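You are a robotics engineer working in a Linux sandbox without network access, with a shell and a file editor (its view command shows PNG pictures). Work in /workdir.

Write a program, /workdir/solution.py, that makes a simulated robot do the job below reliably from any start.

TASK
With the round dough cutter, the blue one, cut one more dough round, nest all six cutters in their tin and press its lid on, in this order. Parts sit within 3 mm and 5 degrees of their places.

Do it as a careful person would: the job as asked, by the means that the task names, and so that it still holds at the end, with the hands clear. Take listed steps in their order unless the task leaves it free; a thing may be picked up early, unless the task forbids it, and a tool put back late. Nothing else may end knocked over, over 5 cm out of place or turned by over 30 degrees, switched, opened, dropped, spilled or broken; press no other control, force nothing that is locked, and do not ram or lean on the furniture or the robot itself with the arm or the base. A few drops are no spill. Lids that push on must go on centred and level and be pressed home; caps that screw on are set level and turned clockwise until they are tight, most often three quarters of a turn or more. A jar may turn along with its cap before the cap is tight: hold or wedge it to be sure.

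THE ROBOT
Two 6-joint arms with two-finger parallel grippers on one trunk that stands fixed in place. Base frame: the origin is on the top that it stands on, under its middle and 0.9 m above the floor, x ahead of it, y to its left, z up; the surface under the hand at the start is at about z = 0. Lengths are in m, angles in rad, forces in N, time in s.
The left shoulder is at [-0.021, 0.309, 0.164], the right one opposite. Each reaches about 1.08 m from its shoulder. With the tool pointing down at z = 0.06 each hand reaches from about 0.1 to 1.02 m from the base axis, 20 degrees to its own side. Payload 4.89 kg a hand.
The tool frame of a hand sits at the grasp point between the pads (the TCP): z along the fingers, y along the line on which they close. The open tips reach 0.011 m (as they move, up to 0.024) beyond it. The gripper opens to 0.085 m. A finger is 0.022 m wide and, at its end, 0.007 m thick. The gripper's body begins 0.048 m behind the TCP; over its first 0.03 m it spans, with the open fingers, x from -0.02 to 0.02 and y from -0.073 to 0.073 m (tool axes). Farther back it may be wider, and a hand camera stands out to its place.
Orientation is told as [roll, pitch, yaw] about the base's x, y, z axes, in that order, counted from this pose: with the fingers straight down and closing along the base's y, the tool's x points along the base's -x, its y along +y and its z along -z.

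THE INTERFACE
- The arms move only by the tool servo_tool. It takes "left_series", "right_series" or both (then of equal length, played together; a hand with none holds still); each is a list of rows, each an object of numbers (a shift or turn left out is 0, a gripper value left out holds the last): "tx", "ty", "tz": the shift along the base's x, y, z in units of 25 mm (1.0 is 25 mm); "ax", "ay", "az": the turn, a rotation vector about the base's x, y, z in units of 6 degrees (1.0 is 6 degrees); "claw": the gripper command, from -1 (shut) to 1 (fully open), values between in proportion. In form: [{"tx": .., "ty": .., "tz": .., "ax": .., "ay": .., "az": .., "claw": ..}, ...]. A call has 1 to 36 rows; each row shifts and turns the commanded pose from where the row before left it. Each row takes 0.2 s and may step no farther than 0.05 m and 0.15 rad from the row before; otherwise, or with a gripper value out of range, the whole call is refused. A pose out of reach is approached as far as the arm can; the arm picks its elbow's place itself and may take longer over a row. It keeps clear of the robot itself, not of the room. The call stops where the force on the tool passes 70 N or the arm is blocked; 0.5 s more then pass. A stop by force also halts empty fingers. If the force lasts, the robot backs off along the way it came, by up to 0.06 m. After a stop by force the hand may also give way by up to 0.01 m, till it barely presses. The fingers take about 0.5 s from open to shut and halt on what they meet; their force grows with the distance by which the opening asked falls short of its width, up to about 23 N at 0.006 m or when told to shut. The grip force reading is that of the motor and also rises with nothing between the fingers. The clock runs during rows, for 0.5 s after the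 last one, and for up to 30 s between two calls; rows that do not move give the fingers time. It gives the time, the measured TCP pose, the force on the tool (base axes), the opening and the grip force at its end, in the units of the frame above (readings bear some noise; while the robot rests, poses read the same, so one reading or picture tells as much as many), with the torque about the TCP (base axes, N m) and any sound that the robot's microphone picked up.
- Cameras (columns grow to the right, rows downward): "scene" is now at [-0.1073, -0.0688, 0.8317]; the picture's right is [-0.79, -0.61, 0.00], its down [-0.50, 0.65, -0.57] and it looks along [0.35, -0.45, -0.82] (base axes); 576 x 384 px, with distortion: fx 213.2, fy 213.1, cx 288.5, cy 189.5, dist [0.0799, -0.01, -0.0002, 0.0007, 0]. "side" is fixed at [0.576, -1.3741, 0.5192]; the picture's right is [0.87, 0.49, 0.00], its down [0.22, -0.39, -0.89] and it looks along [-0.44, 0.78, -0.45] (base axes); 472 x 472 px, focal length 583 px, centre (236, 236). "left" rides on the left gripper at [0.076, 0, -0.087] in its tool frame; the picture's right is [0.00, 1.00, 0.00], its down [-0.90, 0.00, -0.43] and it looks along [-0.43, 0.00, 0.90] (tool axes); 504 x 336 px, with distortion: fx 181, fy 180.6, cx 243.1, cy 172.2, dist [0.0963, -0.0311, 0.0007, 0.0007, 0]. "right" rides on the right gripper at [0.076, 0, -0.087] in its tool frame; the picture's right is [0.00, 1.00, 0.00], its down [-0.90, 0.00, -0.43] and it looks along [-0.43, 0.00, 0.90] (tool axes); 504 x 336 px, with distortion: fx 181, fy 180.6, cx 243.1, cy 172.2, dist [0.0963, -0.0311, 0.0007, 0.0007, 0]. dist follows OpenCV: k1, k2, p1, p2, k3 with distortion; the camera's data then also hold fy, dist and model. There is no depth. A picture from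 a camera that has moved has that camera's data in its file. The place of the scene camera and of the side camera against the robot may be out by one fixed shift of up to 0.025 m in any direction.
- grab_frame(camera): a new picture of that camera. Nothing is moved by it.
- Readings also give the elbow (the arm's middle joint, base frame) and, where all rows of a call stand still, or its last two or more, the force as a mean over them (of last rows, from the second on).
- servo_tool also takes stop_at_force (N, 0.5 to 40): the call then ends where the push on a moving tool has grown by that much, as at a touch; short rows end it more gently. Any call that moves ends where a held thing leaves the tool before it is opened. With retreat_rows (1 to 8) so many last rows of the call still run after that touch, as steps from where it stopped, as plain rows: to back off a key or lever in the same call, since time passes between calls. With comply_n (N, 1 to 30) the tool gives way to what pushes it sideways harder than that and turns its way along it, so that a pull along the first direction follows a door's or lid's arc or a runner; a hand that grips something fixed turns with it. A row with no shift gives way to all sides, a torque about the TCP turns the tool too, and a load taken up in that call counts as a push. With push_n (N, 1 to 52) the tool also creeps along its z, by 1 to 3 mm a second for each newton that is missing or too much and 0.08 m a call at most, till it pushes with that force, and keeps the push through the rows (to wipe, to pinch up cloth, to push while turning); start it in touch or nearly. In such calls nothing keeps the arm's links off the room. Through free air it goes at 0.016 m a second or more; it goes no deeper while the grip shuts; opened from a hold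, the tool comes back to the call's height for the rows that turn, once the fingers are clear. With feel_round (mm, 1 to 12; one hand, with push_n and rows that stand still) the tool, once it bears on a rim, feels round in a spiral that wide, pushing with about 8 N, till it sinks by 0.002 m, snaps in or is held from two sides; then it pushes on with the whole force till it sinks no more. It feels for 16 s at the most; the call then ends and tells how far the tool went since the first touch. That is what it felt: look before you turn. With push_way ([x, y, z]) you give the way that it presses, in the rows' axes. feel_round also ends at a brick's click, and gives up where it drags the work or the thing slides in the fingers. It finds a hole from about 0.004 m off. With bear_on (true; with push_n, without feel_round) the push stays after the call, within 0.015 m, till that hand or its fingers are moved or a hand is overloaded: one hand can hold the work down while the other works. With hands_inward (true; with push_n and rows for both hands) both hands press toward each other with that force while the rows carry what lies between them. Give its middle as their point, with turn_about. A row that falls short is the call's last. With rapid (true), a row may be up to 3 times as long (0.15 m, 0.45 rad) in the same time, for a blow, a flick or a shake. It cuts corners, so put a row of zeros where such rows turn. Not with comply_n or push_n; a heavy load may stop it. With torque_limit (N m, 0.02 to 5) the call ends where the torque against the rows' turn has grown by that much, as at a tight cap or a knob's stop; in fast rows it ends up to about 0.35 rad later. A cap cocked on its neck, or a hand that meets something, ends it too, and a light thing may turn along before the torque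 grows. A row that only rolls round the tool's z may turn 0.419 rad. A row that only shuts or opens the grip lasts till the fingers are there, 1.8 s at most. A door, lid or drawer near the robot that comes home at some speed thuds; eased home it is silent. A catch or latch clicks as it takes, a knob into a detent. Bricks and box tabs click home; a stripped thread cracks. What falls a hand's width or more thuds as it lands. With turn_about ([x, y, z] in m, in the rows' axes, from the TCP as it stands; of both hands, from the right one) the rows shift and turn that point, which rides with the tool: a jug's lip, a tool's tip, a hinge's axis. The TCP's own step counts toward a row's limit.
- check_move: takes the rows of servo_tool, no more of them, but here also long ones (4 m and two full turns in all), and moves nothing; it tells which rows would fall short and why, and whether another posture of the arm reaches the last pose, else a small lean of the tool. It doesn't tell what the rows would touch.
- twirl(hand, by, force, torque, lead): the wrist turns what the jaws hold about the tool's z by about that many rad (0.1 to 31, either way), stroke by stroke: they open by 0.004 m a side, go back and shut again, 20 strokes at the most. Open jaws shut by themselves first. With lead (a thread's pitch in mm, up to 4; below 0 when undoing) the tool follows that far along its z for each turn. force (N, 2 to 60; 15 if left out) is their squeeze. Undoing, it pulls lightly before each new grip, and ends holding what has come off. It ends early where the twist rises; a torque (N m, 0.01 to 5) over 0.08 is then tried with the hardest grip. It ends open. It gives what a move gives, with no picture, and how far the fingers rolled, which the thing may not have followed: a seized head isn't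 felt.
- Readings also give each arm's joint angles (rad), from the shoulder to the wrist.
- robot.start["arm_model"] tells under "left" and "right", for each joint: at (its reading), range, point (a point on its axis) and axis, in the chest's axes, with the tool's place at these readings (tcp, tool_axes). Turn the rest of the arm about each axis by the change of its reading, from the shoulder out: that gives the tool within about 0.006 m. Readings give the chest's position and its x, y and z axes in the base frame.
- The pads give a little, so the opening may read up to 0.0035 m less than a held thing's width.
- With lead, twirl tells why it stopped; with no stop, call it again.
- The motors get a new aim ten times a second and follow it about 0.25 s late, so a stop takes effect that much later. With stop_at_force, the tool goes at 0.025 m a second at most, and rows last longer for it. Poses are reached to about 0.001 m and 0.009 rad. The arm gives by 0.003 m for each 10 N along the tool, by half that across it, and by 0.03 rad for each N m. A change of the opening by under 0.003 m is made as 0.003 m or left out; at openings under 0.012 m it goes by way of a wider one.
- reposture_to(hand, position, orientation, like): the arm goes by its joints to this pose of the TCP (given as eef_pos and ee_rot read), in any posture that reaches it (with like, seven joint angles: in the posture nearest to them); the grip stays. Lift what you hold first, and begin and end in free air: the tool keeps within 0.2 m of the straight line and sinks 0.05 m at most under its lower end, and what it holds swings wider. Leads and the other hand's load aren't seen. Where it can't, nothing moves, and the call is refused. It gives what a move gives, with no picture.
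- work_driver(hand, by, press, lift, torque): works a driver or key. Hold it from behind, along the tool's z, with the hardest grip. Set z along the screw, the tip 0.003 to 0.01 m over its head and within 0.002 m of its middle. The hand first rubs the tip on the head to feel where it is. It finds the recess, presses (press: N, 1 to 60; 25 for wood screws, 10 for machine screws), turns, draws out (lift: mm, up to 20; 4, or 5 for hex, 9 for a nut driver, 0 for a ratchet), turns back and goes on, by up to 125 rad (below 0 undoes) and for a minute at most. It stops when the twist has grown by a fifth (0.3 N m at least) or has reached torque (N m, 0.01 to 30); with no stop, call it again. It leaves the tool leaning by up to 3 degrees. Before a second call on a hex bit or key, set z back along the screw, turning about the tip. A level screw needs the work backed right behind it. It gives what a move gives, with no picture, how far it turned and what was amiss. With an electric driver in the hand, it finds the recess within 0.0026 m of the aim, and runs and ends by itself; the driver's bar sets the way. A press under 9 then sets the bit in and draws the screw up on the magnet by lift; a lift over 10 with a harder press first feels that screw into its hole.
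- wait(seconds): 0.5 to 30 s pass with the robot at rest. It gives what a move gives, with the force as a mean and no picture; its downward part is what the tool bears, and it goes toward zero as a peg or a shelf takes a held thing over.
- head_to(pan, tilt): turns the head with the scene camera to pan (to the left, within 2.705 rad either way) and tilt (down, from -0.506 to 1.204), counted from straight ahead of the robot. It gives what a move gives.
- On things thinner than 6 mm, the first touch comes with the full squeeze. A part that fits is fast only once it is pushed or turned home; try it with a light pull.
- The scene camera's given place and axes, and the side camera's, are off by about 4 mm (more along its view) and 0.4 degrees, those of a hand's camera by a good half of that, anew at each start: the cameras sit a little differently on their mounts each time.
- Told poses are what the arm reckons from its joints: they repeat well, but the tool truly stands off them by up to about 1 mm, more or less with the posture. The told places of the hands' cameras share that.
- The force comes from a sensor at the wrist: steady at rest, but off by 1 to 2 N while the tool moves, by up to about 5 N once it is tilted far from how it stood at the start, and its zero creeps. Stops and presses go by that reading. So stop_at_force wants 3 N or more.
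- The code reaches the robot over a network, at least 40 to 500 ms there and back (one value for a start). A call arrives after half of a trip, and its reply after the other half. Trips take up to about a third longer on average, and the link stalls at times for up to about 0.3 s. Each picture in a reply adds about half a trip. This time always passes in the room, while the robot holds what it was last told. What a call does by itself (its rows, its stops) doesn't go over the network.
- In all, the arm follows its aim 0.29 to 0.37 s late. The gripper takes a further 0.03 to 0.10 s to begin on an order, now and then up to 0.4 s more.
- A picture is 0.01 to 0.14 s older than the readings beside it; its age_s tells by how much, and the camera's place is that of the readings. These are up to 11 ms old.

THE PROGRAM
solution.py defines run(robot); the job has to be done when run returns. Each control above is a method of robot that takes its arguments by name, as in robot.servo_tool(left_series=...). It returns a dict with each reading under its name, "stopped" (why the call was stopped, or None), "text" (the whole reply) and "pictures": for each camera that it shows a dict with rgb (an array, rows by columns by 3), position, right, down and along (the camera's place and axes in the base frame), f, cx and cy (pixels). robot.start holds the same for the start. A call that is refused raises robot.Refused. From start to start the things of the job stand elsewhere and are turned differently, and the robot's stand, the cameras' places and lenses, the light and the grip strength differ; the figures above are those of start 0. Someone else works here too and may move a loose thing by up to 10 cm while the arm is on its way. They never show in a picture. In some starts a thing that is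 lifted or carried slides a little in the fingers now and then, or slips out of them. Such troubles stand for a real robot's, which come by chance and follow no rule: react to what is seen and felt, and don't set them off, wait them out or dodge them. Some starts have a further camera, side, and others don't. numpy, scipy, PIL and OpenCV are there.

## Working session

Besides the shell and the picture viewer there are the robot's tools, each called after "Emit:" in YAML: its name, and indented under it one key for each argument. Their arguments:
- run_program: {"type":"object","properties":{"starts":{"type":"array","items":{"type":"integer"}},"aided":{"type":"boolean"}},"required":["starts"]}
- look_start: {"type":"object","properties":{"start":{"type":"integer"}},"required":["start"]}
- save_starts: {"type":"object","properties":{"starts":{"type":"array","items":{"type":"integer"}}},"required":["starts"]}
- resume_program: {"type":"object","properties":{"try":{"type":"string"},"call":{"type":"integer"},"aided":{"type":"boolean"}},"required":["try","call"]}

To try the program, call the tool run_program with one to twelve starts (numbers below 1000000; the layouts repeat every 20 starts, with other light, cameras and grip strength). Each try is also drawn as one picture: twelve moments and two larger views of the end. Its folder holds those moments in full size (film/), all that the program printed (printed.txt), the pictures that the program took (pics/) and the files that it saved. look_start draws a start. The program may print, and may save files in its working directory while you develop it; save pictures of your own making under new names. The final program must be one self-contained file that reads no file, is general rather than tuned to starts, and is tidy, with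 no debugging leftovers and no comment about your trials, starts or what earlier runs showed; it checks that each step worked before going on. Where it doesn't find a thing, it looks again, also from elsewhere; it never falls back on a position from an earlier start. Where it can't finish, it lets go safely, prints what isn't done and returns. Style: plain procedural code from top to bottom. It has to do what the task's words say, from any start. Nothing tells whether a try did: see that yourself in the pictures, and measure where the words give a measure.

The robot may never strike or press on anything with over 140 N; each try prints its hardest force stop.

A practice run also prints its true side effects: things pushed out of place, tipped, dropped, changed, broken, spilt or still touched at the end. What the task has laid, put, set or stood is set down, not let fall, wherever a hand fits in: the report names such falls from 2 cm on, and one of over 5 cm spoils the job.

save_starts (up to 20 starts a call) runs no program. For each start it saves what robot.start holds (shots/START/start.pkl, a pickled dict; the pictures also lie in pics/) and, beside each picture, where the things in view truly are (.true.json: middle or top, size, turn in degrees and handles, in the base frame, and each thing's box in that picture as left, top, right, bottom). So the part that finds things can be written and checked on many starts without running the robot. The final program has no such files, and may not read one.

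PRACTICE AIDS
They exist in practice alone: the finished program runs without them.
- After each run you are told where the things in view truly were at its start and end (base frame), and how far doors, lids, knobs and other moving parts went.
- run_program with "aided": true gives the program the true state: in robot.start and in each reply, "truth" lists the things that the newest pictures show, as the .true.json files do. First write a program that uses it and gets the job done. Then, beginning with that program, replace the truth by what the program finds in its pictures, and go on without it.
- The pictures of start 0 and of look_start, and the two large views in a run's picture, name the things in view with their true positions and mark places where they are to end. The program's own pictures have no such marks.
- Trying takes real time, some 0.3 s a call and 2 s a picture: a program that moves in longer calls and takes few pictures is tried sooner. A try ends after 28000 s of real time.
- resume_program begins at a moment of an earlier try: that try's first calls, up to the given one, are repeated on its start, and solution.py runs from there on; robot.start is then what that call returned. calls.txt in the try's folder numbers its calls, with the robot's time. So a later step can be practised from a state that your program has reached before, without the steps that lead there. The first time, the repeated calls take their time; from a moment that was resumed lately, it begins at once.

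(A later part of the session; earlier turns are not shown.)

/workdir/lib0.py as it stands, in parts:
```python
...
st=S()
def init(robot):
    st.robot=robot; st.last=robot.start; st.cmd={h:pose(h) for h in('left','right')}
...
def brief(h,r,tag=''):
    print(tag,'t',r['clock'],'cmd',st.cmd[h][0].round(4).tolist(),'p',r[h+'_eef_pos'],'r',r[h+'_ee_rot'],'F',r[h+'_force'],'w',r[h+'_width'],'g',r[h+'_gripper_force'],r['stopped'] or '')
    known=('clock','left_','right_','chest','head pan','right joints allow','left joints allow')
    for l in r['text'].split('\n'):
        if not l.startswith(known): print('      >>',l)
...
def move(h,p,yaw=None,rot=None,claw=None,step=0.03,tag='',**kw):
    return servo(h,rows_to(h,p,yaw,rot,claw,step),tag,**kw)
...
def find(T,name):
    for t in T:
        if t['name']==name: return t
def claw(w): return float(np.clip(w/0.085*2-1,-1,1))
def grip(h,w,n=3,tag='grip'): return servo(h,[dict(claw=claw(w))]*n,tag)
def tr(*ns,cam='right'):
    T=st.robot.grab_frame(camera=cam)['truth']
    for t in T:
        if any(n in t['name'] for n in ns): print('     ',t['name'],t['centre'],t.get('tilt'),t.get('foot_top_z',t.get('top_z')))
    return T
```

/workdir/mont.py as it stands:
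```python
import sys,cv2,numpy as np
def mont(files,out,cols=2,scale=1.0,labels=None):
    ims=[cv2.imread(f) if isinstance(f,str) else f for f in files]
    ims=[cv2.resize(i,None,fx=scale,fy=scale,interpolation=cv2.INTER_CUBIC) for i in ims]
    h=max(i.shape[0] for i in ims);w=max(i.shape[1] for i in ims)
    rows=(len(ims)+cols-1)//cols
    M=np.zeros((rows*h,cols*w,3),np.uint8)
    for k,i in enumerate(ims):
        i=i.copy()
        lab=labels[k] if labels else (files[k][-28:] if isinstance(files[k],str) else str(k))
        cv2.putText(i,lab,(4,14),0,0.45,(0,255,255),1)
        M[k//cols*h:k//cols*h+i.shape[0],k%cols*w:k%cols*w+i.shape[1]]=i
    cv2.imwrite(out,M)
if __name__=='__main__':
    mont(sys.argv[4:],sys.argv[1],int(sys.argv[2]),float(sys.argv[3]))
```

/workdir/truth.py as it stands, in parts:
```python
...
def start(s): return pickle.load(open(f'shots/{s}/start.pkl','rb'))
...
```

Emit:
run_program:
  starts: [0,3,7,8]
  aided: true

```text
start 0: the program ran to its end; ended at 34 s after 22 calls; force stops 0; side effects: cutter is still touched; picture: runs/006_start0/film.png
truly, at the start (base frame, m): round dough cutter middle [0.302, -0.232, 0.025], turned -83.0 degrees; dough sheet middle [0.389, -0.266, 0.004]; cutter tin middle [0.181, -0.687, 0.022], turned -93.0 degrees; giant dough cutter middle [0.03, -0.761, 0.017], turned 172.0 degrees; wide dough cutter middle [0.162, -0.815, 0.017], turned -90.0 degrees; large dough cutter middle [0.213, -0.921, 0.017], turned 175.0 degrees; small dough cutter middle [0.324, -0.638, 0.017], turned -102.0 degrees; tiny dough cutter middle [0.306, -0.715, 0.017], turned -78.0 degrees; cutter tin lid middle [0.059, -0.973, 0.019], turned 19.0 degrees; serving plate middle [0.45,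 -0.83, 0.01], turned -90.0 degrees; mug middle [0.51, -0.985, 0.048], turned -150.0 degrees; silicone baking mat middle [0.45, -0.25, 0.0], its own corners [[0.199, 0.1, 0.0], [0.198, -0.6, 0.0], [0.701, -0.6, 0.0], [0.702, 0.1, 0.0]], 99% lying open; rolling pin middle [0.43, 0.19, 0.028], turned 2.0 degrees; kitchen scale middle [0.32, -1.07, 0.009], turned -90.0 degrees; measuring jug middle [0.64, -0.815, 0.073], turned -120.0 degrees; kettle lid middle [0.715, -1.017, 0.215], turned to -0.0 degrees (shut 0.0, open 82.0)
truly, at the end (base frame, m): round dough cutter middle [0.36, -0.233, 0.069], turned -83.0 degrees; dough sheet middle [0.392, -0.266, 0.007]; cutter tin middle [0.181, -0.687, 0.022], turned -93.0 degrees; giant dough cutter middle [0.03, -0.761, 0.017], turned 172.0 degrees; wide dough cutter middle [0.162, -0.815, 0.017], turned -90.0 degrees; large dough cutter middle [0.213, -0.921, 0.017], turned 175.0 degrees; small dough cutter middle [0.324, -0.638, 0.017], turned -102.0 degrees; tiny dough cutter middle [0.306, -0.715, 0.017], turned -78.0 degrees; cutter tin lid middle [0.059, -0.973, 0.019], turned 19.0 degrees; silicone baking mat middle [0.45, -0.25, 0.0], its own corners [[0.198, 0.1, 0.0], [0.198, -0.599, 0.0], [0.701, -0.6, 0.0], [0.702, 0.1, 0.0]], 99% lying open; dough round middle [0.274, -0.303, 0.006]; dough round middle [0.284, -0.363, 0.005]; dough scrap middle [0.253, -0.344, 0.004]; rolling pin middle [0.43, 0.19, 0.028], turned 2.0 degrees; artificial mandarin plant middle [0.568, -0.518, 0.119], turned -40.0 degrees; oil dish middle [0.79, 0.04, 0.023], turned -90.0 degrees
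truly, parts that move: kettle lid turns from 0 (shut) to 82 (open) degrees: -0 at the start, -0 to -0 on the way, -0 at the end
-0.26, 0.15] p [0.3605, -0.26, 0.1509] r [0.0, 0.0, 0.0] F [-0.6, -0.7, 0.1] w 0.0851 g 0.1 
 t 7.5 cmd [0.302, -0.232, 0.09] p [0.3022, -0.2325, 0.0907] r [0.0, -0.001, -0.002] F [0.3, -1.0, 0.9] w 0.072 g 0.0 
 t 8.6 cmd [0.302, -0.232, 0.038] p [0.3026, -0.2324, 0.0385] r [0.0, 0.002, 0.0] F [0.0, -0.9, 1.0] w 0.072 g 0.0 
grip t 10.5 cmd [0.302, -0.232, 0.038] p [0.3026, -0.2324, 0.0384] r [0.0, 0.0, -0.002] F [-0.3, -0.4, 1.1] w 0.06 g 22.4 
      round dough cutter [0.302, -0.233, 0.025] 0 [0.008, 0.042]
      dough sheet [0.389, -0.266, 0.005] None 0.008
 t 14.3 cmd [0.302, -0.232, 0.024] p [0.3036, -0.2327, 0.0296] r [-0.005, -0.004, -0.002] F [-0.9, -5.2, 13.5] w 0.06 g 22.7 
      round dough cutter [0.303, -0.234, 0.018] 0 [0.0, 0.035]
      dough sheet [0.389, -0.266, 0.005] None 0.017
 t 16.1 cmd [0.302, -0.232, 0.024] p [0.3044, -0.2329, 0.0289] r [-0.006, -0.005, 0.497] F [1.1, -4.6, 11.2] w 0.06 g 22.9 
 t 18.6 cmd [0.302, -0.232, 0.024] p [0.3033, -0.2329, 0.029] r [-0.004, -0.003, -0.497] F [-2.0, -4.0, 12.2] w 0.06 g 23.1 
 t 20.3 cmd [0.302, -0.232, 0.024] p [0.3036, -0.2331, 0.0287] r [-0.007, -0.003, -0.007] F [-1.1, -3.1, 10.3] w 0.06 g 22.6 
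      round dough cutter [0.303, -0.234, 0.018] 0 [0.0, 0.035]
      dough sheet [0.389, -0.266, 0.005] None 0.02
 t 23.3 cmd [0.302, -0.232, 0.055] p [0.3024, -0.2322, 0.0557] r [-0.003, -0.002, -0.005] F [-0.3, -1.0, -0.1] w 0.06 g 22.7 
      round dough cutter [0.302, -0.233, 0.045] 2 [0.027, 0.063]
      dough sheet [0.389, -0.266, 0.006] None 0.046
 t 26.0 cmd [0.302, -0.232, 0.055] p [0.3022, -0.233, 0.0564] r [-0.003, -0.002, -0.005] F [0.5, -1.0, 0.3] w 0.06 g 22.3 
      round dough cutter [0.302, -0.234, 0.045] 2 [0.027, 0.063]
      dough sheet [0.389, -0.266, 0.006] None 0.046
 t 29.0 cmd [0.302, -0.232, 0.055] p [0.3023, -0.2322, 0.0557] r [-0.003, -0.002, -0.005] F [0.1, -0.6, 0.3] w 0.06 g 22.2 
      round dough cutter [0.302, -0.233, 0.045] 2 [0.027, 0.063]
      dough sheet [0.389, -0.266, 0.006] None 0.045
 t 32.8 cmd [0.302, -0.232, 0.055] p [0.3021, -0.2327, 0.056] r [-0.003, -0.002, -0.005] F [0.5, -1.6, 0.1] w 0.06 g 22.1 
      round dough cutter [0.302, -0.233, 0.045] 2 [0.027, 0.063]
      dough sheet [0.389, -0.266, 0.006] None 0.045
 t 34.2 cmd [0.36, -0.232, 0.08] p [0.3606, -0.232, 0.0804] r [-0.003, -0.002, -0.005] F [-0.3, -1.0, 0.4] w 0.06 g 22.4 
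      round dough cutter [0.36, -0.233, 0.069] 2 [0.051, 0.087]
      dough sheet [0.392, -0.266, 0.007] None 0.069

start 3: the program ran to its end; ended at 40 s after 22 calls; force stops 0; side effects: cutter is still touched; picture: runs/006_start3/film.png
truly, at the start (base frame, m): round dough cutter middle [0.302, -0.232, 0.025], turned -83.0 degrees; dough sheet middle [0.389, -0.266, 0.004]; cutter tin middle [0.191, -0.674, 0.022], turned -88.0 degrees; giant dough cutter middle [0.018, -0.818, 0.017], turned -157.0 degrees; wide dough cutter middle [0.162, -0.815, 0.017], turned -90.0 degrees; large dough cutter middle [0.272, -0.88, 0.017], turned -21.0 degrees; small dough cutter middle [0.306, -0.767, 0.017], turned -170.0 degrees; tiny dough cutter middle [0.326, -0.686, 0.017], turned -166.0 degrees; cutter tin lid middle [0.039, -1.018, 0.019], turned 4.0 degrees; silicone baking mat middle [0.45, -0.25, 0.0], its own corners [[0.199, 0.1, 0.0], [0.198, -0.6, 0.0], [0.701, -0.6, 0.0], [0.702, 0.1, 0.0]], 99% lying open; serving plate middle [0.45, -0.83, 0.01], turned -90.0 degrees; mug middle [0.51, -0.985, 0.048], turned -150.0 degrees; kitchen scale middle [0.32, -1.07, 0.009], turned -90.0 degrees; rolling pin middle [0.43, 0.19, 0.028], turned 2.0 degrees; dough round middle [0.274, -0.304, 0.006]; measuring jug middle [0.64, -0.815, 0.073], turned -120.0 degrees
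truly, at the end (base frame, m): round dough cutter middle [0.36, -0.232, 0.067], turned -83.0 degrees; dough sheet middle [0.392, -0.265, 0.007]; cutter tin middle [0.191, -0.674, 0.022], turned -88.0 degrees; giant dough cutter middle [0.018, -0.818, 0.017], turned -157.0 degrees; wide dough cutter middle [0.162, -0.815, 0.017], turned -90.0 degrees; large dough cutter middle [0.272, -0.88, 0.017], turned -21.0 degrees; small dough cutter middle [0.306, -0.767, 0.017], turned -170.0 degrees; tiny dough cutter middle [0.326, -0.686, 0.017], turned -166.0 degrees; cutter tin lid middle [0.039, -1.018, 0.019], turned 4.0 degrees; silicone baking mat middle [0.45, -0.25, 0.0], its own corners [[0.198, 0.1, 0.0], [0.198, -0.599, 0.0], [0.701, -0.6, 0.0], [0.701, 0.1, 0.0]], 99% lying open; dough round middle [0.273, -0.303, 0.006]; dough round middle [0.284, -0.363, 0.005]; dough scrap middle [0.253, -0.344, 0.004]; rolling pin middle [0.43, 0.19, 0.028], turned 2.0 degrees; artificial mandarin plant middle [0.568, -0.518, 0.119], turned -40.0 degrees; oil dish middle [0.79, 0.04, 0.023], turned -90.0 degrees
, -0.2] w 0.0853 g 0.1 
 t 6.4 cmd [0.36, -0.26, 0.15] p [0.3611, -0.2599, 0.1494] r [-0.004, 0.0, 0.002] F [0.1, -0.2, 0.5] w 0.0853 g 0.0 
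 t 7.8 cmd [0.302, -0.232, 0.09] p [0.3032, -0.2322, 0.0894] r [-0.002, -0.002, 0.002] F [0.8, -0.2, 0.3] w 0.0721 g 0.1 
 t 9.1 cmd [0.302, -0.232, 0.038] p [0.3022, -0.2317, 0.0374] r [-0.002, 0.002, 0.002] F [0.6, 0.0, 0.3] w 0.0721 g 0.0 
grip t 11.1 cmd [0.302, -0.232, 0.038] p [0.3028, -0.2325, 0.0377] r [0.0, 0.0, 0.002] F [0.1, 0.2, 0.3] w 0.06 g 29.8 
      round dough cutter [0.302, -0.232, 0.025] 0 [0.008, 0.042]
      dough sheet [0.389, -0.266, 0.005] None 0.008
 t 14.7 cmd [0.302, -0.232, 0.027] p [0.3042, -0.233, 0.0303] r [-0.003, -0.002, 0.002] F [0.1, -4.5, 13.1] w 0.06 g 30.4 
      round dough cutter [0.304, -0.233, 0.018] 0 [0.0, 0.035]
      dough sheet [0.389, -0.266, 0.005] None 0.018
 t 19.4 cmd [0.302, -0.232, 0.027] p [0.3045, -0.233, 0.0303] r [-0.003, -0.003, 0.002] F [0.5, -4.1, 11.9] w 0.06 g 30.0 
      round dough cutter [0.304, -0.233, 0.018] 0 [0.0, 0.035]
      dough sheet [0.389, -0.265, 0.005] None 0.018
 t 24.2 cmd [0.302, -0.2321, 0.027] p [0.3043, -0.2331, 0.0303] r [-0.003, -0.003, 0.002] F [0.4, -4.2, 12.0] w 0.06 g 29.8 
      round dough cutter [0.304, -0.233, 0.018] 0 [0.0, 0.035]
      dough sheet [0.39, -0.265, 0.005] None 0.018
 t 27.5 cmd [0.302, -0.232, 0.055] p [0.3031, -0.2321, 0.0543] r [0.0, 0.0, 0.002] F [0.0, -0.1, -0.7] w 0.06 g 29.9 
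      round dough cutter [0.303, -0.232, 0.042] 0 [0.025, 0.059]
      dough sheet [0.39, -0.265, 0.006] None 0.042
 t 30.7 cmd [0.302, -0.232, 0.055] p [0.3032, -0.232, 0.0548] r [0.0, 0.0, 0.002] F [0.2, 0.2, -0.5] w 0.06 g 30.2 
      round dough cutter [0.303, -0.232, 0.042] 0 [0.025, 0.059]
      dough sheet [0.39, -0.265, 0.006] None 0.041
 t 33.9 cmd [0.302, -0.232, 0.055] p [0.303, -0.232, 0.0551] r [0.0, 0.0, 0.002] F [0.0, -0.2, 0.1] w 0.06 g 29.5 
      round dough cutter [0.302, -0.232, 0.042] 0 [0.025, 0.059]
      dough sheet [0.389, -0.265, 0.006] None 0.042
 t 38.2 cmd [0.302, -0.232, 0.055] p [0.3024, -0.2323, 0.0555] r [0.0, 0.0, 0.002] F [0.5, -0.1, -0.2] w 0.06 g 29.7 
      round dough cutter [0.302, -0.232, 0.042] 0 [0.025, 0.059]
      dough sheet [0.389, -0.265, 0.006] None 0.041
 t 40.0 cmd [0.36, -0.232, 0.08] p [0.3611, -0.2324, 0.0798] r [0.0, 0.0, 0.002] F [-0.1, 0.5, -0.1] w 0.06 g 29.5 
      round dough cutter [0.36, -0.232, 0.067] 0 [0.05, 0.084]
      dough sheet [0.392, -0.265, 0.007] None 0.066

start 7: the program ran to its end; ended at 28 s after 18 calls; force stops 0; side effects: cutter is still touched; picture: runs/006_start7/film.png
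truly, at the start (base frame, m): round dough cutter middle [0.302, -0.232, 0.025], turned -83.0 degrees; dough sheet middle [0.389, -0.266, 0.004]; cutter tin middle [0.188, -0.675, 0.022], turned -90.0 degrees; giant dough cutter middle [0.005, -0.733, 0.017], turned 117.0 degrees; wide dough cutter middle [0.162, -0.815, 0.017], turned -90.0 degrees; large dough cutter middle [0.284, -0.851, 0.017], turned 1.0 degrees; small dough cutter middle [0.29, -0.757, 0.017], turned -69.0 degrees; tiny dough cutter middle [0.368, -0.684, 0.017], turned 156.0 degrees; cutter tin lid middle [0.055, -1.062, 0.019], turned -73.0 degrees; silicone baking mat middle [0.45, -0.25, 0.0], its own corners [[0.199, 0.1, 0.0], [0.198, -0.6, 0.0], [0.701, -0.6, 0.0], [0.702, 0.1, 0.0]], 99% lying open; serving plate middle [0.45, -0.83, 0.01], turned -90.0 degrees; mug middle [0.51, -0.985, 0.048], turned -150.0 degrees; oil dish middle [0.79, 0.04, 0.023], turned -90.0 degrees; kitchen scale middle [0.32, -1.07, 0.009], turned -90.0 degrees; rolling pin middle [0.43, 0.19, 0.028], turned 2.0 degrees; kettle lid middle [0.715, -1.017, 0.215], turned to -0.0 degrees (shut 0.0, open 82.0)
truly, at the end (base frame, m): round dough cutter middle [0.36, -0.232, 0.068], turned -83.0 degrees; dough sheet middle [0.389, -0.265, 0.005]; cutter tin middle [0.188, -0.675, 0.022], turned -90.0 degrees; giant dough cutter middle [0.005, -0.733, 0.017], turned 117.0 degrees; wide dough cutter middle [0.162, -0.815, 0.017], turned -90.0 degrees; large dough cutter middle [0.284, -0.851, 0.017], turned 1.0 degrees; small dough cutter middle [0.29, -0.757, 0.017], turned -69.0 degrees; tiny dough cutter middle [0.368, -0.684, 0.017], turned 156.0 degrees; cutter tin lid middle [0.055, -1.062, 0.019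], turned -73.0 degrees; silicone baking mat middle [0.45, -0.25, 0.0], its own corners [[0.199, 0.1, 0.0], [0.198, -0.6, 0.0], [0.701, -0.6, 0.0], [0.702, 0.1, 0.0]], 99% lying open; dough round middle [0.273, -0.304, 0.006]; dough round middle [0.284, -0.364, 0.005]; dough scrap middle [0.252, -0.345, 0.004]; oil dish middle [0.79, 0.04, 0.023], turned -90.0 degrees; artificial mandarin plant middle [0.568, -0.518, 0.119], turned -40.0 degrees; rolling pin middle [0.43, 0.19, 0.028], turned 2.0 degrees
truly, parts that move: kettle lid turns from 0 (shut) to 82 (open) degrees: -0 at the start, -0 to -0 on the way, -0 at the end
 t 3.8 cmd [0.36, -0.5, 0.15] p [0.3606, -0.5005, 0.1507] r [-0.002, 0.0, 0.0] F [0.5, -0.4, -0.2] w 0.0853 g 0.0 
 t 6.4 cmd [0.36, -0.26, 0.15] p [0.3603, -0.2601, 0.1507] r [-0.004, 0.0, 0.0] F [-0.2, -0.6, -0.6] w 0.0853 g 0.1 
 t 7.9 cmd [0.302, -0.232, 0.09] p [0.3033, -0.2323, 0.0908] r [-0.002, -0.001, 0.0] F [0.7, -0.3, -0.4] w 0.0721 g 0.1 
 t 9.3 cmd [0.302, -0.232, 0.038] p [0.3025, -0.2327, 0.0385] r [0.0, 0.002, 0.0] F [0.2, 0.6, -0.3] w 0.0721 g 0.0 
grip t 11.4 cmd [0.302, -0.232, 0.038] p [0.3025, -0.2326, 0.0386] r [0.0, 0.0, 0.0] F [0.3, 0.3, 0.1] w 0.0599 g 21.6 
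      round dough cutter [0.302, -0.232, 0.025] 0 [0.008, 0.042]
      dough sheet [0.389, -0.266, 0.005] None 0.008
 t 12.9 cmd [0.302, -0.232, 0.024] p [0.3042, -0.2335, 0.03] r [-0.005, -0.005, 0.0] F [-0.2, -4.0, 14.6] w 0.0599 g 22.2 
      round dough cutter [0.304, -0.234, 0.017] 0 [0.0, 0.035]
      dough sheet [0.389, -0.266, 0.005] None 0.017
 t 14.3 cmd [0.302, -0.232, 0.055] p [0.3025, -0.2324, 0.0555] r [0.0, 0.0, 0.0] F [0.2, 0.2, -1.0] w 0.0599 g 21.7 
      round dough cutter [0.302, -0.232, 0.043] 0 [0.026, 0.06]
      dough sheet [0.389, -0.266, 0.005] None 0.037
 t 17.7 cmd [0.302, -0.232, 0.055] p [0.3025, -0.2323, 0.0558] r [0.0, 0.003, 0.0] F [-0.4, -0.2, 1.3] w 0.0599 g 21.5 
      round dough cutter [0.302, -0.232, 0.043] 0 [0.026, 0.061]
      dough sheet [0.389, -0.265, 0.005] None 0.052
 t 20.9 cmd [0.302, -0.232, 0.055] p [0.303, -0.2325, 0.0559] r [0.0, 0.0, 0.0] F [0.3, 0.1, -0.1] w 0.0599 g 21.4 
      round dough cutter [0.302, -0.233, 0.043] 0 [0.026, 0.06]
      dough sheet [0.389, -0.265, 0.005] None 0.018
 t 25.2 cmd [0.302, -0.232, 0.055] p [0.3024, -0.2322, 0.0556] r [0.0, 0.0, 0.0] F [-0.1, -0.2, -0.2] w 0.0599 g 22.2 
      round dough cutter [0.302, -0.232, 0.043] 0 [0.026, 0.061]
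      dough sheet [0.389, -0.265, 0.005] None 0.018
 t 27.1 cmd [0.36, -0.232, 0.08] p [0.3602, -0.2322, 0.0805] r [0.0, 0.0, 0.0] F [0.2, -0.1, -0.7] w 0.0599 g 21.5 
      round dough cutter [0.36, -0.232, 0.068] 0 [0.051, 0.085]
      dough sheet [0.389, -0.265, 0.005] None 0.018

start 8: the program ran to its end; ended at 50 s after 40 calls; force stops 0; side effects: cutter is still touched; picture: runs/006_start8/film.png
truly, at the start (base frame, m): round dough cutter middle [0.302, -0.232, 0.025], turned -83.0 degrees; dough sheet middle [0.389, -0.266, 0.004]; cutter tin middle [0.188, -0.675, 0.022], turned -90.0 degrees; giant dough cutter middle [-0.005, -0.731, 0.017], turned -75.0 degrees; wide dough cutter middle [0.16, -0.811, 0.017], turned -83.0 degrees; large dough cutter middle [0.222, -0.923, 0.017], turned -174.0 degrees; small dough cutter middle [0.291, -0.709, 0.017], turned -91.0 degrees; tiny dough cutter middle [0.355, -0.642, 0.017], turned 70.0 degrees; cutter tin lid middle [0.093, -1.064, 0.019], turned -14.0 degrees; serving plate middle [0.45, -0.83, 0.01], turned -90.0 degrees; mug middle [0.51, -0.985, 0.048], turned -150.0 degrees; kitchen scale middle [0.32, -1.07, 0.009], turned -90.0 degrees; rolling pin middle [0.43, 0.19, 0.028], turned 2.0 degrees; measuring jug middle [0.64, -0.815, 0.073], turned -120.0 degrees; kitchen scale tare button middle [0.234, -1.125, 0.019], slid to -0.0 (shut 0.0, open 0.002); silicone baking mat middle [0.45, -0.25, 0.0], its own corners [[0.199, 0.1, 0.0], [0.199, -0.6, 0.0], [0.702, -0.6, 0.0], [0.702, 0.1, 0.0]], 99% lying open
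truly, at the end (base frame, m): round dough cutter middle [0.36, -0.233, 0.066], turned -83.0 degrees; dough sheet middle [0.392, -0.266, 0.007]; cutter tin middle [0.188, -0.675, 0.022], turned -90.0 degrees; giant dough cutter middle [-0.005, -0.731, 0.017], turned -75.0 degrees; wide dough cutter middle [0.16, -0.811, 0.017], turned -83.0 degrees; large dough cutter middle [0.222, -0.923, 0.017], turned -174.0 degrees; small dough cutter middle [0.291, -0.709, 0.017], turned -91.0 degrees; tiny dough cutter middle [0.355, -0.642, 0.017], turned 70.0 degrees; cutter tin lid middle [0.093, -1.064, 0.019], turned -14.0 degrees; silicone baking mat middle [0.45, -0.25, 0.0], its own corners [[0.198, 0.1, 0.0], [0.199, -0.6, 0.0], [0.702, -0.6, 0.0], [0.701, 0.1, 0.0]], 99% lying open; dough round middle [0.274, -0.304, 0.006]; dough round middle [0.284, -0.364, 0.005]; dough scrap middle [0.252, -0.345, 0.004]; rolling pin middle [0.43, 0.19, 0.028], turned 2.0 degrees; artificial mandarin plant middle [0.569, -0.517, 0.119], turned -40.0 degrees; oil dish middle [0.79, 0.04, 0.023], turned -90.0 degrees
truly, parts that move: kitchen scale tare button slides from 0 (shut) to 2 (open) mm: -0 at the start, -0 to -0 on the way, -0 at the end
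.9] w 0.0601 g 33.8 
      round dough cutter [0.302, -0.232, 0.018] 0 [0.001, 0.035]
      dough sheet [0.389, -0.266, 0.005] None 0.009
 t 25.2 cmd [0.302, -0.232, 0.03] p [0.3019, -0.2328, 0.03] r [0.0, 0.0, 0.0] F [0.0, -1.2, 3.3] w 0.0601 g 33.8 
      round dough cutter [0.303, -0.233, 0.018] 0 [0.001, 0.035]
      dough sheet [0.389, -0.266, 0.005] None 0.017
 t 27.0 cmd [0.302, -0.232, 0.029] p [0.3021, -0.2333, 0.03] r [-0.002, -0.002, 0.0] F [-0.3, -2.3, 6.3] w 0.0601 g 34.2 
      round dough cutter [0.303, -0.233, 0.018] 0 [0.001, 0.035]
      dough sheet [0.389, -0.266, 0.005] None 0.017
 t 28.7 cmd [0.302, -0.232, 0.028] p [0.3023, -0.2333, 0.0299] r [-0.003, -0.002, 0.0] F [0.0, -3.2, 9.1] w 0.0601 g 33.8 
      round dough cutter [0.303, -0.233, 0.018] 0 [0.0, 0.035]
      dough sheet [0.389, -0.266, 0.005] None 0.017
 t 30.4 cmd [0.302, -0.232, 0.027] p [0.3026, -0.2335, 0.0298] r [-0.003, -0.002, 0.0] F [-0.7, -4.0, 12.0] w 0.0601 g 33.4 
      round dough cutter [0.304, -0.233, 0.018] 0 [0.0, 0.035]
      dough sheet [0.389, -0.266, 0.005] None 0.018
 t 32.1 cmd [0.302, -0.232, 0.026] p [0.3028, -0.2343, 0.0298] r [-0.005, -0.003, -0.002] F [0.3, -4.5, 14.4] w 0.0601 g 33.8 
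      round dough cutter [0.304, -0.234, 0.017] 0 [0.0, 0.035]
      dough sheet [0.389, -0.266, 0.005] None 0.018
 t 35.7 cmd [0.302, -0.232, 0.055] p [0.3017, -0.2329, 0.0542] r [0.0, 0.0, 0.0] F [0.1, 0.0, -0.6] w 0.0601 g 34.0 
      round dough cutter [0.303, -0.233, 0.042] 0 [0.025, 0.059]
      dough sheet [0.389, -0.266, 0.006] None 0.042
 t 39.2 cmd [0.302, -0.232, 0.055] p [0.3017, -0.233, 0.0547] r [0.0, 0.0, 0.0] F [0.5, -0.1, 0.0] w 0.0601 g 33.8 
      round dough cutter [0.302, -0.233, 0.042] 0 [0.025, 0.059]
      dough sheet [0.389, -0.266, 0.006] None 0.043
 t 42.7 cmd [0.302, -0.232, 0.055] p [0.3015, -0.2332, 0.0543] r [0.0, 0.0, 0.0] F [0.2, -0.2, -0.3] w 0.0601 g 33.7 
      round dough cutter [0.302, -0.233, 0.042] 0 [0.025, 0.059]
      dough sheet [0.389, -0.266, 0.006] None 0.042
 t 47.2 cmd [0.302, -0.232, 0.055] p [0.3012, -0.233, 0.0541] r [0.0, -0.001, 0.0] F [0.2, -0.2, -0.4] w 0.0601 g 33.5 
      round dough cutter [0.302, -0.233, 0.042] 0 [0.025, 0.059]
      dough sheet [0.389, -0.266, 0.006] None 0.042
 t 49.4 cmd [0.36, -0.232, 0.08] p [0.3596, -0.2331, 0.0789] r [0.0, 0.0, 0.0] F [-0.4, -0.1, -0.4] w 0.0601 g 33.8 
      round dough cutter [0.36, -0.233, 0.066] 0 [0.049, 0.083]
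      dough sheet [0.392, -0.266, 0.007] None 0.066
```

```bash
cd /workdir; head -34 runs/006_start8/printed.txt | cut -c1-140; P=runs/006_start7/pics;  python3 mont.py v/a.png 3 1.3 $(ls $P/*_right.png | tail -6) $(ls runs/006_start8/pics/*_right.png | sed -n '3p;6p;8p;9p;10p;11p')
```

```text
 t 3.6 cmd [0.36, -0.5, 0.15] p [0.3589, -0.5003, 0.1496] r [-0.002, 0.0, 0.0] F [0.0, -0.4, 0.2] w 0.0851 g 0.0 
 t 6.2 cmd [0.36, -0.26, 0.15] p [0.3589, -0.2608, 0.1496] r [-0.003, 0.0, 0.0] F [0.2, -0.6, -0.4] w 0.0851 g 0.1 
 t 7.8 cmd [0.302, -0.232, 0.09] p [0.3013, -0.2328, 0.0895] r [-0.002, -0.002, 0.0] F [0.0, -0.4, -0.3] w 0.0719 g 0.1 
 t 9.2 cmd [0.302, -0.232, 0.038] p [0.3015, -0.2328, 0.0371] r [0.0, 0.002, 0.0] F [-0.3, -0.1, 0.3] w 0.0719 g 0.1 
grip t 11.4 cmd [0.302, -0.232, 0.038] p [0.3014, -0.2328, 0.0372] r [0.0, 0.0, 0.0] F [-0.1, -0.1, 0.7] w 0.0601 g 34.0 
      round dough cutter [0.302, -0.233, 0.025] 0 [0.008, 0.042]
      dough sheet [0.389, -0.266, 0.005] None 0.008
 t 13.1 cmd [0.302, -0.232, 0.037] p [0.3015, -0.2327, 0.0362] r [0.0, 0.0, 0.0] F [0.1, 0.2, 0.6] w 0.0601 g 33.8 
      round dough cutter [0.302, -0.233, 0.024] 0 [0.007, 0.041]
      dough sheet [0.389, -0.266, 0.005] None 0.008
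 t 14.9 cmd [0.302, -0.232, 0.036] p [0.3012, -0.2325, 0.0353] r [0.002, 0.0, 0.0] F [0.1, 0.4, 0.9] w 0.0601 g 33.3 
      round dough cutter [0.302, -0.233, 0.023] 0 [0.006, 0.04]
      dough sheet [0.389, -0.266, 0.005] None 0.009
 t 16.6 cmd [0.302, -0.232, 0.035] p [0.3015, -0.2324, 0.0344] r [0.002, 0.0, 0.0] F [0.0, 0.5, 1.7] w 0.0601 g 33.7 
      round dough cutter [0.302, -0.233, 0.022] 0 [0.005, 0.039]
      dough sheet [0.389, -0.266, 0.005] None 0.011
 t 18.3 cmd [0.302, -0.232, 0.034] p [0.3013, -0.2325, 0.034] r [0.002, 0.0, 0.0] F [-0.2, 0.1, 2.1] w 0.0601 g 33.7 
      round dough cutter [0.302, -0.232, 0.022] 0 [0.004, 0.039]
      dough sheet [0.389, -0.266, 0.005] None 0.011
 t 20.1 cmd [0.302, -0.232, 0.033] p [0.3013, -0.2325, 0.0327] r [0.0, 0.0, 0.0] F [-0.2, -0.1, 1.7] w 0.0601 g 33.4 
      round dough cutter [0.302, -0.232, 0.02] 0 [0.003, 0.037]
      dough sheet [0.389, -0.266, 0.005] None 0.01
 t 21.8 cmd [0.302, -0.232, 0.032] p [0.3015, -0.2324, 0.0311] r [0.0, 0.0, 0.0] F [0.0, 0.0, 0.1] w 0.0601 g 33.5 
      round dough cutter [0.302, -0.232, 0.019] 0 [0.002, 0.036]
      dough sheet [0.389, -0.266, 0.005] None 0.009
 t 23.5 cmd [0.302, -0.232, 0.031] p [0.3017, -0.2325, 0.0301] r [0.0, 0.0, 0.0] F [0.2, 0.0, 0.9] w 0.0601 g 33.8 
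      round dough cutter [0.302, -0.232, 0.018] 0 [0.001, 0.035]
      dough sheet [0.389, -0.266, 0.005] None 0.009
 t 25.2 cmd [0.302, -0.232, 0.03] p [0.3019, -0.2328, 0.03] r [0.0, 0.0, 0.0] F [0.0, -1.2, 3.3] w 0.0601 g 33.8 
      round dough cutter [0.303, -0.233, 0.018] 0 [0.001, 0.035]
      dough sheet [0.389, -0.266, 0.005] None 0.017
 t 27.0 cmd [0.302, -0.232, 0.029] p [0.3021, -0.2333, 0.03] r [-0.002, -0.002, 0.0] F [-0.3, -2.3, 6.3] w 0.0601 g 34.2 
      round dough cutter [0.303, -0.233, 0.018] 0 [0.001, 0.035]
      dough sheet [0.389, -0.266, 0.005] None 0.017
```

View /workdir/v/a.png

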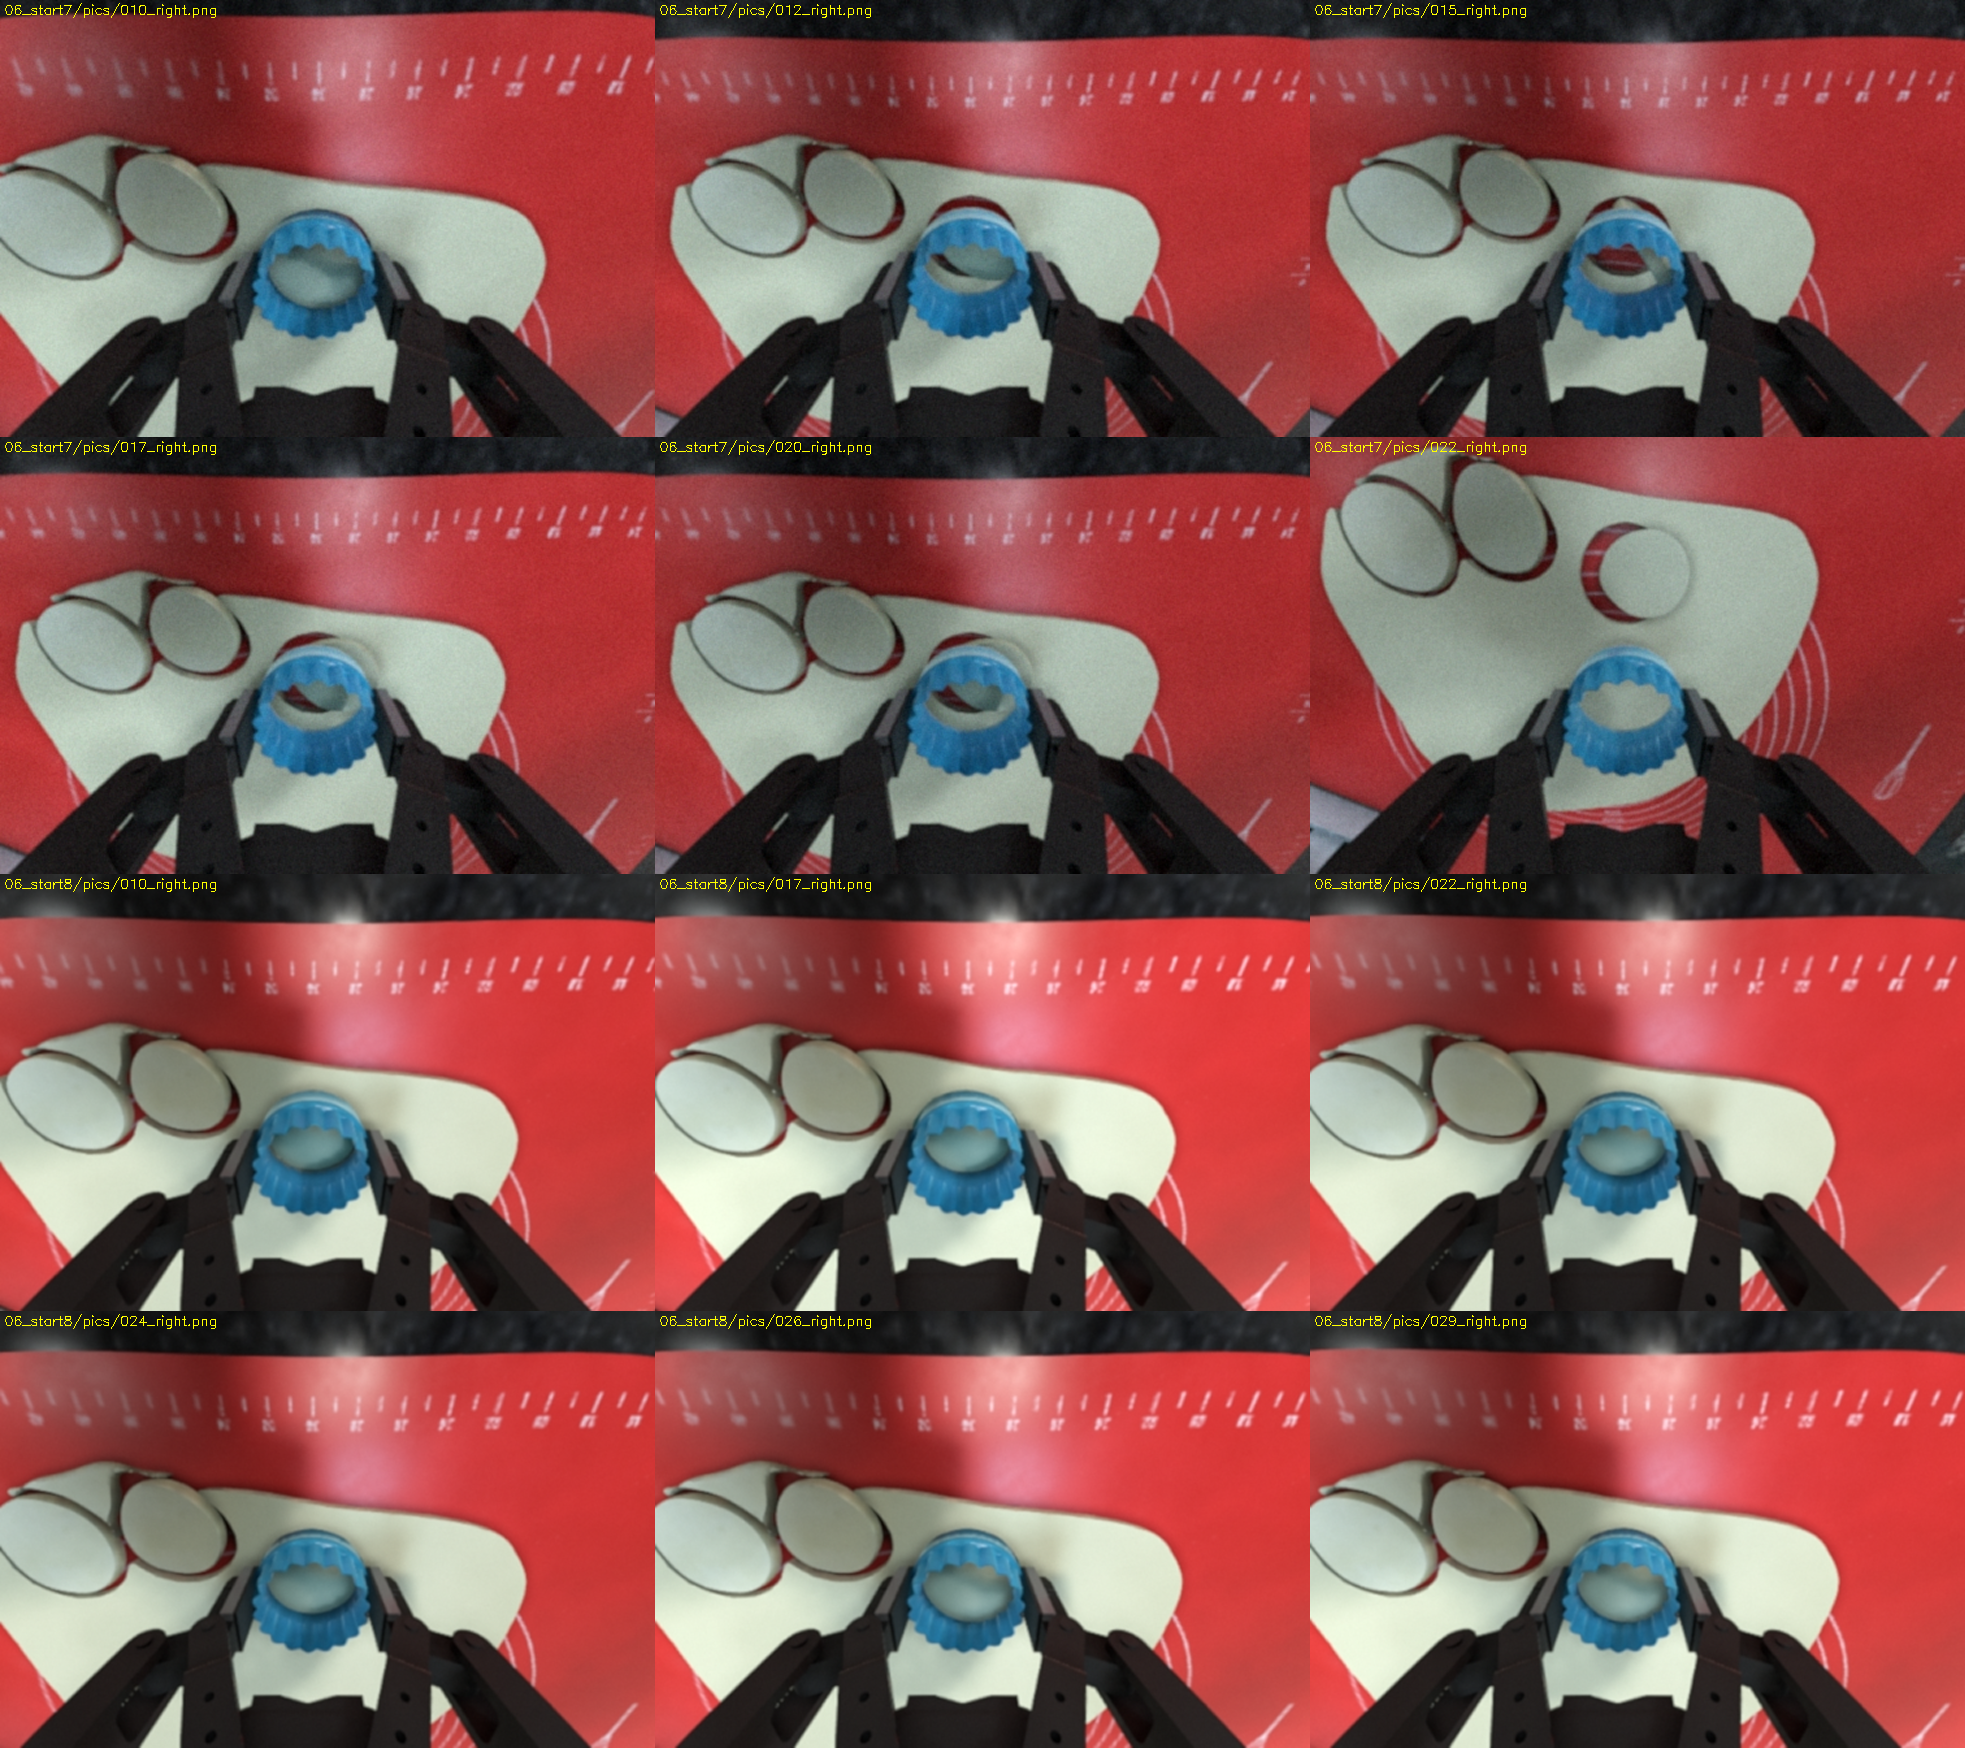

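```bash
cd /workdir; cat lib0.py > solution.py; cat >> solution.py <<'E'
def run(robot):
    init(robot)
    T=robot.start['truth']; c=find(T,'round dough cutter')['centre']; x,y=c[:2]
    L,R='left','right'
    D=('round dough','dough sheet')
    move(R,[0.34,-0.45,0.17],math.pi/2,claw=-1,step=0.045)
    RL=Rot.from_euler('x',-math.radians(45))*Rot.from_euler('z',-math.pi/2)
    move(L,[x,y,0.12],rot=RL,claw=claw(0.075),step=0.045)
    print(st.last['left_joint angles'])
    move(L,[x,y,0.041]); tr(*D,cam=L)
    grip(L,0.0,4); tr(*D,cam='side')
    move(L,[x,y,0.030],step=0.003); tr(*D,cam=R)
    for tilt in (0,10,15,20,25,30):
        RR=Rot.from_euler('x',math.radians(tilt))*Rot.from_euler('z',math.pi/2)
        ax=RR.apply([0,0,-1.]); tip=np.array([x,y,0.01]); p1=tip-ax*(0.024+0.12)
        p0,r0=st.cmd[R]; d=(p1-p0)/0.025; w=(RR*r0.inv()).as_rotvec()/math.radians(6)
        rows=[dict(tx=d[0],ty=d[1],tz=d[2],ax=w[0],ay=w[1],az=w[2])]+[dict(zip(('tx','ty','tz'),ax*0.004/0.025))]*35
        t=robot.check_move(right_series=rows)['text']; i=t.find('(row')
        print(tilt,t[i:] if i>0 else t)
E
```

```text
(no output)
```

Emit:
run_program:
  starts: [1]
  aided: true

```text
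start 1: the program ran to its end; ended at 13 s after 14 calls; force stops 0; side effects: cutter is still touched; dough sheet is still touched; picture: runs/007_start1/film.png
truly, at the start (base frame, m): round dough cutter middle [0.301, -0.232, 0.025], turned -94.0 degrees; dough sheet middle [0.389, -0.266, 0.004]; cutter tin middle [0.182, -0.681, 0.022], turned -94.0 degrees; giant dough cutter middle [0.025, -0.779, 0.017], turned 158.0 degrees; wide dough cutter middle [0.162, -0.815, 0.017], turned -90.0 degrees; large dough cutter middle [0.277, -0.885, 0.017], turned -29.0 degrees; small dough cutter middle [0.298, -0.722, 0.017], turned -145.0 degrees; tiny dough cutter middle [0.348, -0.653, 0.017], turned 91.0 degrees; cutter tin lid middle [0.055, -0.974, 0.019], turned 114.0 degrees; serving plate middle [0.45, -0.83, 0.01], turned -90.0 degrees; mug middle [0.51, -0.985, 0.048], turned -150.0 degrees; silicone baking mat middle [0.45, -0.25, 0.0], its own corners [[0.199, 0.1, 0.0], [0.198, -0.6, 0.0], [0.701, -0.6, 0.0], [0.702, 0.1, 0.0]], 99% lying open; kitchen scale middle [0.32, -1.07, 0.009], turned -90.0 degrees; oil dish middle [0.79, 0.04, 0.023], turned -90.0 degrees; measuring jug middle [0.64, -0.815, 0.073], turned -120.0 degrees; kitchen scale tare button middle [0.234, -1.125, 0.019], slid to -0.0 (shut 0.0, open 0.002)
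truly, at the end (base frame, m): round dough cutter middle [0.301, -0.232, 0.017], turned -94.0 degrees; dough sheet middle [0.391, -0.265, 0.005]; cutter tin middle [0.182, -0.681, 0.022], turned -94.0 degrees; giant dough cutter middle [0.025, -0.779, 0.017], turned 158.0 degrees; wide dough cutter middle [0.162, -0.815, 0.017], turned -90.0 degrees; large dough cutter middle [0.277, -0.885, 0.017], turned -29.0 degrees; small dough cutter middle [0.298, -0.722, 0.017], turned -145.0 degrees; tiny dough cutter middle [0.348, -0.653, 0.017], turned 91.0 degrees; cutter tin lid middle [0.055, -0.974, 0.019], turned 114.0 degrees; dough round middle [0.276, -0.303, 0.006]; dough scrap middle [0.255, -0.344, 0.004]; dough round middle [0.285, -0.363, 0.005]; silicone baking mat middle [0.451, -0.25, 0.0], its own corners [[0.199, 0.098, 0.0], [0.198, -0.598, 0.0], [0.701, -0.6, 0.0], [0.702, 0.1, 0.0]], 99% lying open; artificial mandarin plant middle [0.568, -0.518, 0.119], turned -40.0 degrees; serving plate middle [0.45, -0.83, 0.01], turned -90.0 degrees; rolling pin middle [0.43, 0.19, 0.028], turned 2.0 degrees
truly, parts that move: kitchen scale tare button slides from 0 (shut) to 2 (open) mm: -0 at the start, -0 to -0 on the way, -0 at the end
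 t 3.5 cmd [0.34, -0.45, 0.17] p [0.3401, -0.4494, 0.1704] r [0.0, 0.005, 1.573] F [0.3, -0.4, 0.6] w 0.0 g 34.5 
 t 7.2 cmd [0.301, -0.232, 0.12] p [0.3003, -0.2319, 0.1203] r [-0.002, -0.787, -1.569] F [2.6, -0.5, -1.5] w 0.0752 g 0.1 
[0.855, 0.487, 0.0, 1.991, 3.128, 1.087, -0.55]
 t 8.6 cmd [0.301, -0.232, 0.041] p [0.301, -0.2323, 0.0403] r [-0.005, -0.787, -1.566] F [2.1, -0.5, -1.5] w 0.0752 g 0.0 
      round dough cutter [0.301, -0.232, 0.025] 0 [0.008, 0.042]
      dough sheet [0.389, -0.266, 0.004] None 0.008
grip t 10.5 cmd [0.301, -0.232, 0.041] p [0.3003, -0.2324, 0.041] r [-0.007, -0.787, -1.564] F [1.1, -1.1, -0.7] w 0.0604 g 42.3 
      round dough cutter [0.301, -0.233, 0.025] 0 [0.008, 0.043]
      dough sheet [0.389, -0.266, 0.004] None 0.008
 t 12.2 cmd [0.301, -0.232, 0.03] p [0.3003, -0.232, 0.0331] r [-0.011, -0.792, -1.564] F [-0.8, -0.3, 7.0] w 0.0604 g 42.5 
      round dough cutter [0.301, -0.233, 0.017] 1 [0.0, 0.035]
      dough sheet [0.391, -0.265, 0.005] None 0.014
0 every row is in reach
10 every row is in reach
15 every row is in reach
20 (row 36: the arm would meet the robot's body; short by 0.007 m and 0.0 rad; no clear posture reaches the last pose from here; it does with the tool turned by [0.0, -0.244, -0.087] rad about the base axes)
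25 (row 32: the arm would meet the robot's body; short by 0.005 m and 0.0 rad; no clear posture reaches the last pose from here; it does with the tool turned by [0.0, -0.244, -0.105] rad about the base axes)
30 (row 29: the arm would meet the robot's body; short by 0.004 m and 0.0 rad; no clear posture reaches the last pose from here; it does with the tool turned by [0.0, -0.227, -0.122] rad about the base axes)
```

```bash
cd /workdir; cat lib0.py > solution.py; cat >> solution.py <<'E'
def run(robot):
    init(robot)
    x,y=0.301,-0.233
    L,R='left','right'
    D=('round dough','dough sheet')
    st.cmd[L]=(np.array([0.301,-0.232,0.03]),st.cmd[L][1])
    RR=Rot.from_euler('x',math.radians(8))*Rot.from_euler('z',math.pi/2)
    ax=RR.apply([0,0,-1.]); tip=np.array([x,y+0.002,0.011])
    move(R,tip-ax*(0.024+0.07),rot=RR); tr(*D,cam=R); tr(*D,cam='side')
    move(R,tip-ax*(0.024),step=0.008); tr(*D,cam=R); tr(*D,cam='side')
    move(L,[0.301,-0.232,0.043],step=0.004); tr(*D,cam=R); brief(R,st.last)
    move(L,[0.301,-0.232,0.051],step=0.004); tr(*D,cam=R); brief(R,st.last); tr(*D,cam='side'); tr(*D,cam=L)
    move(R,tip-ax*(0.024+0.09),step=0.02); 
    move(L,[0.301,-0.15,0.07]); tr(*D,cam=R)
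E
```

```text
(no output)
```

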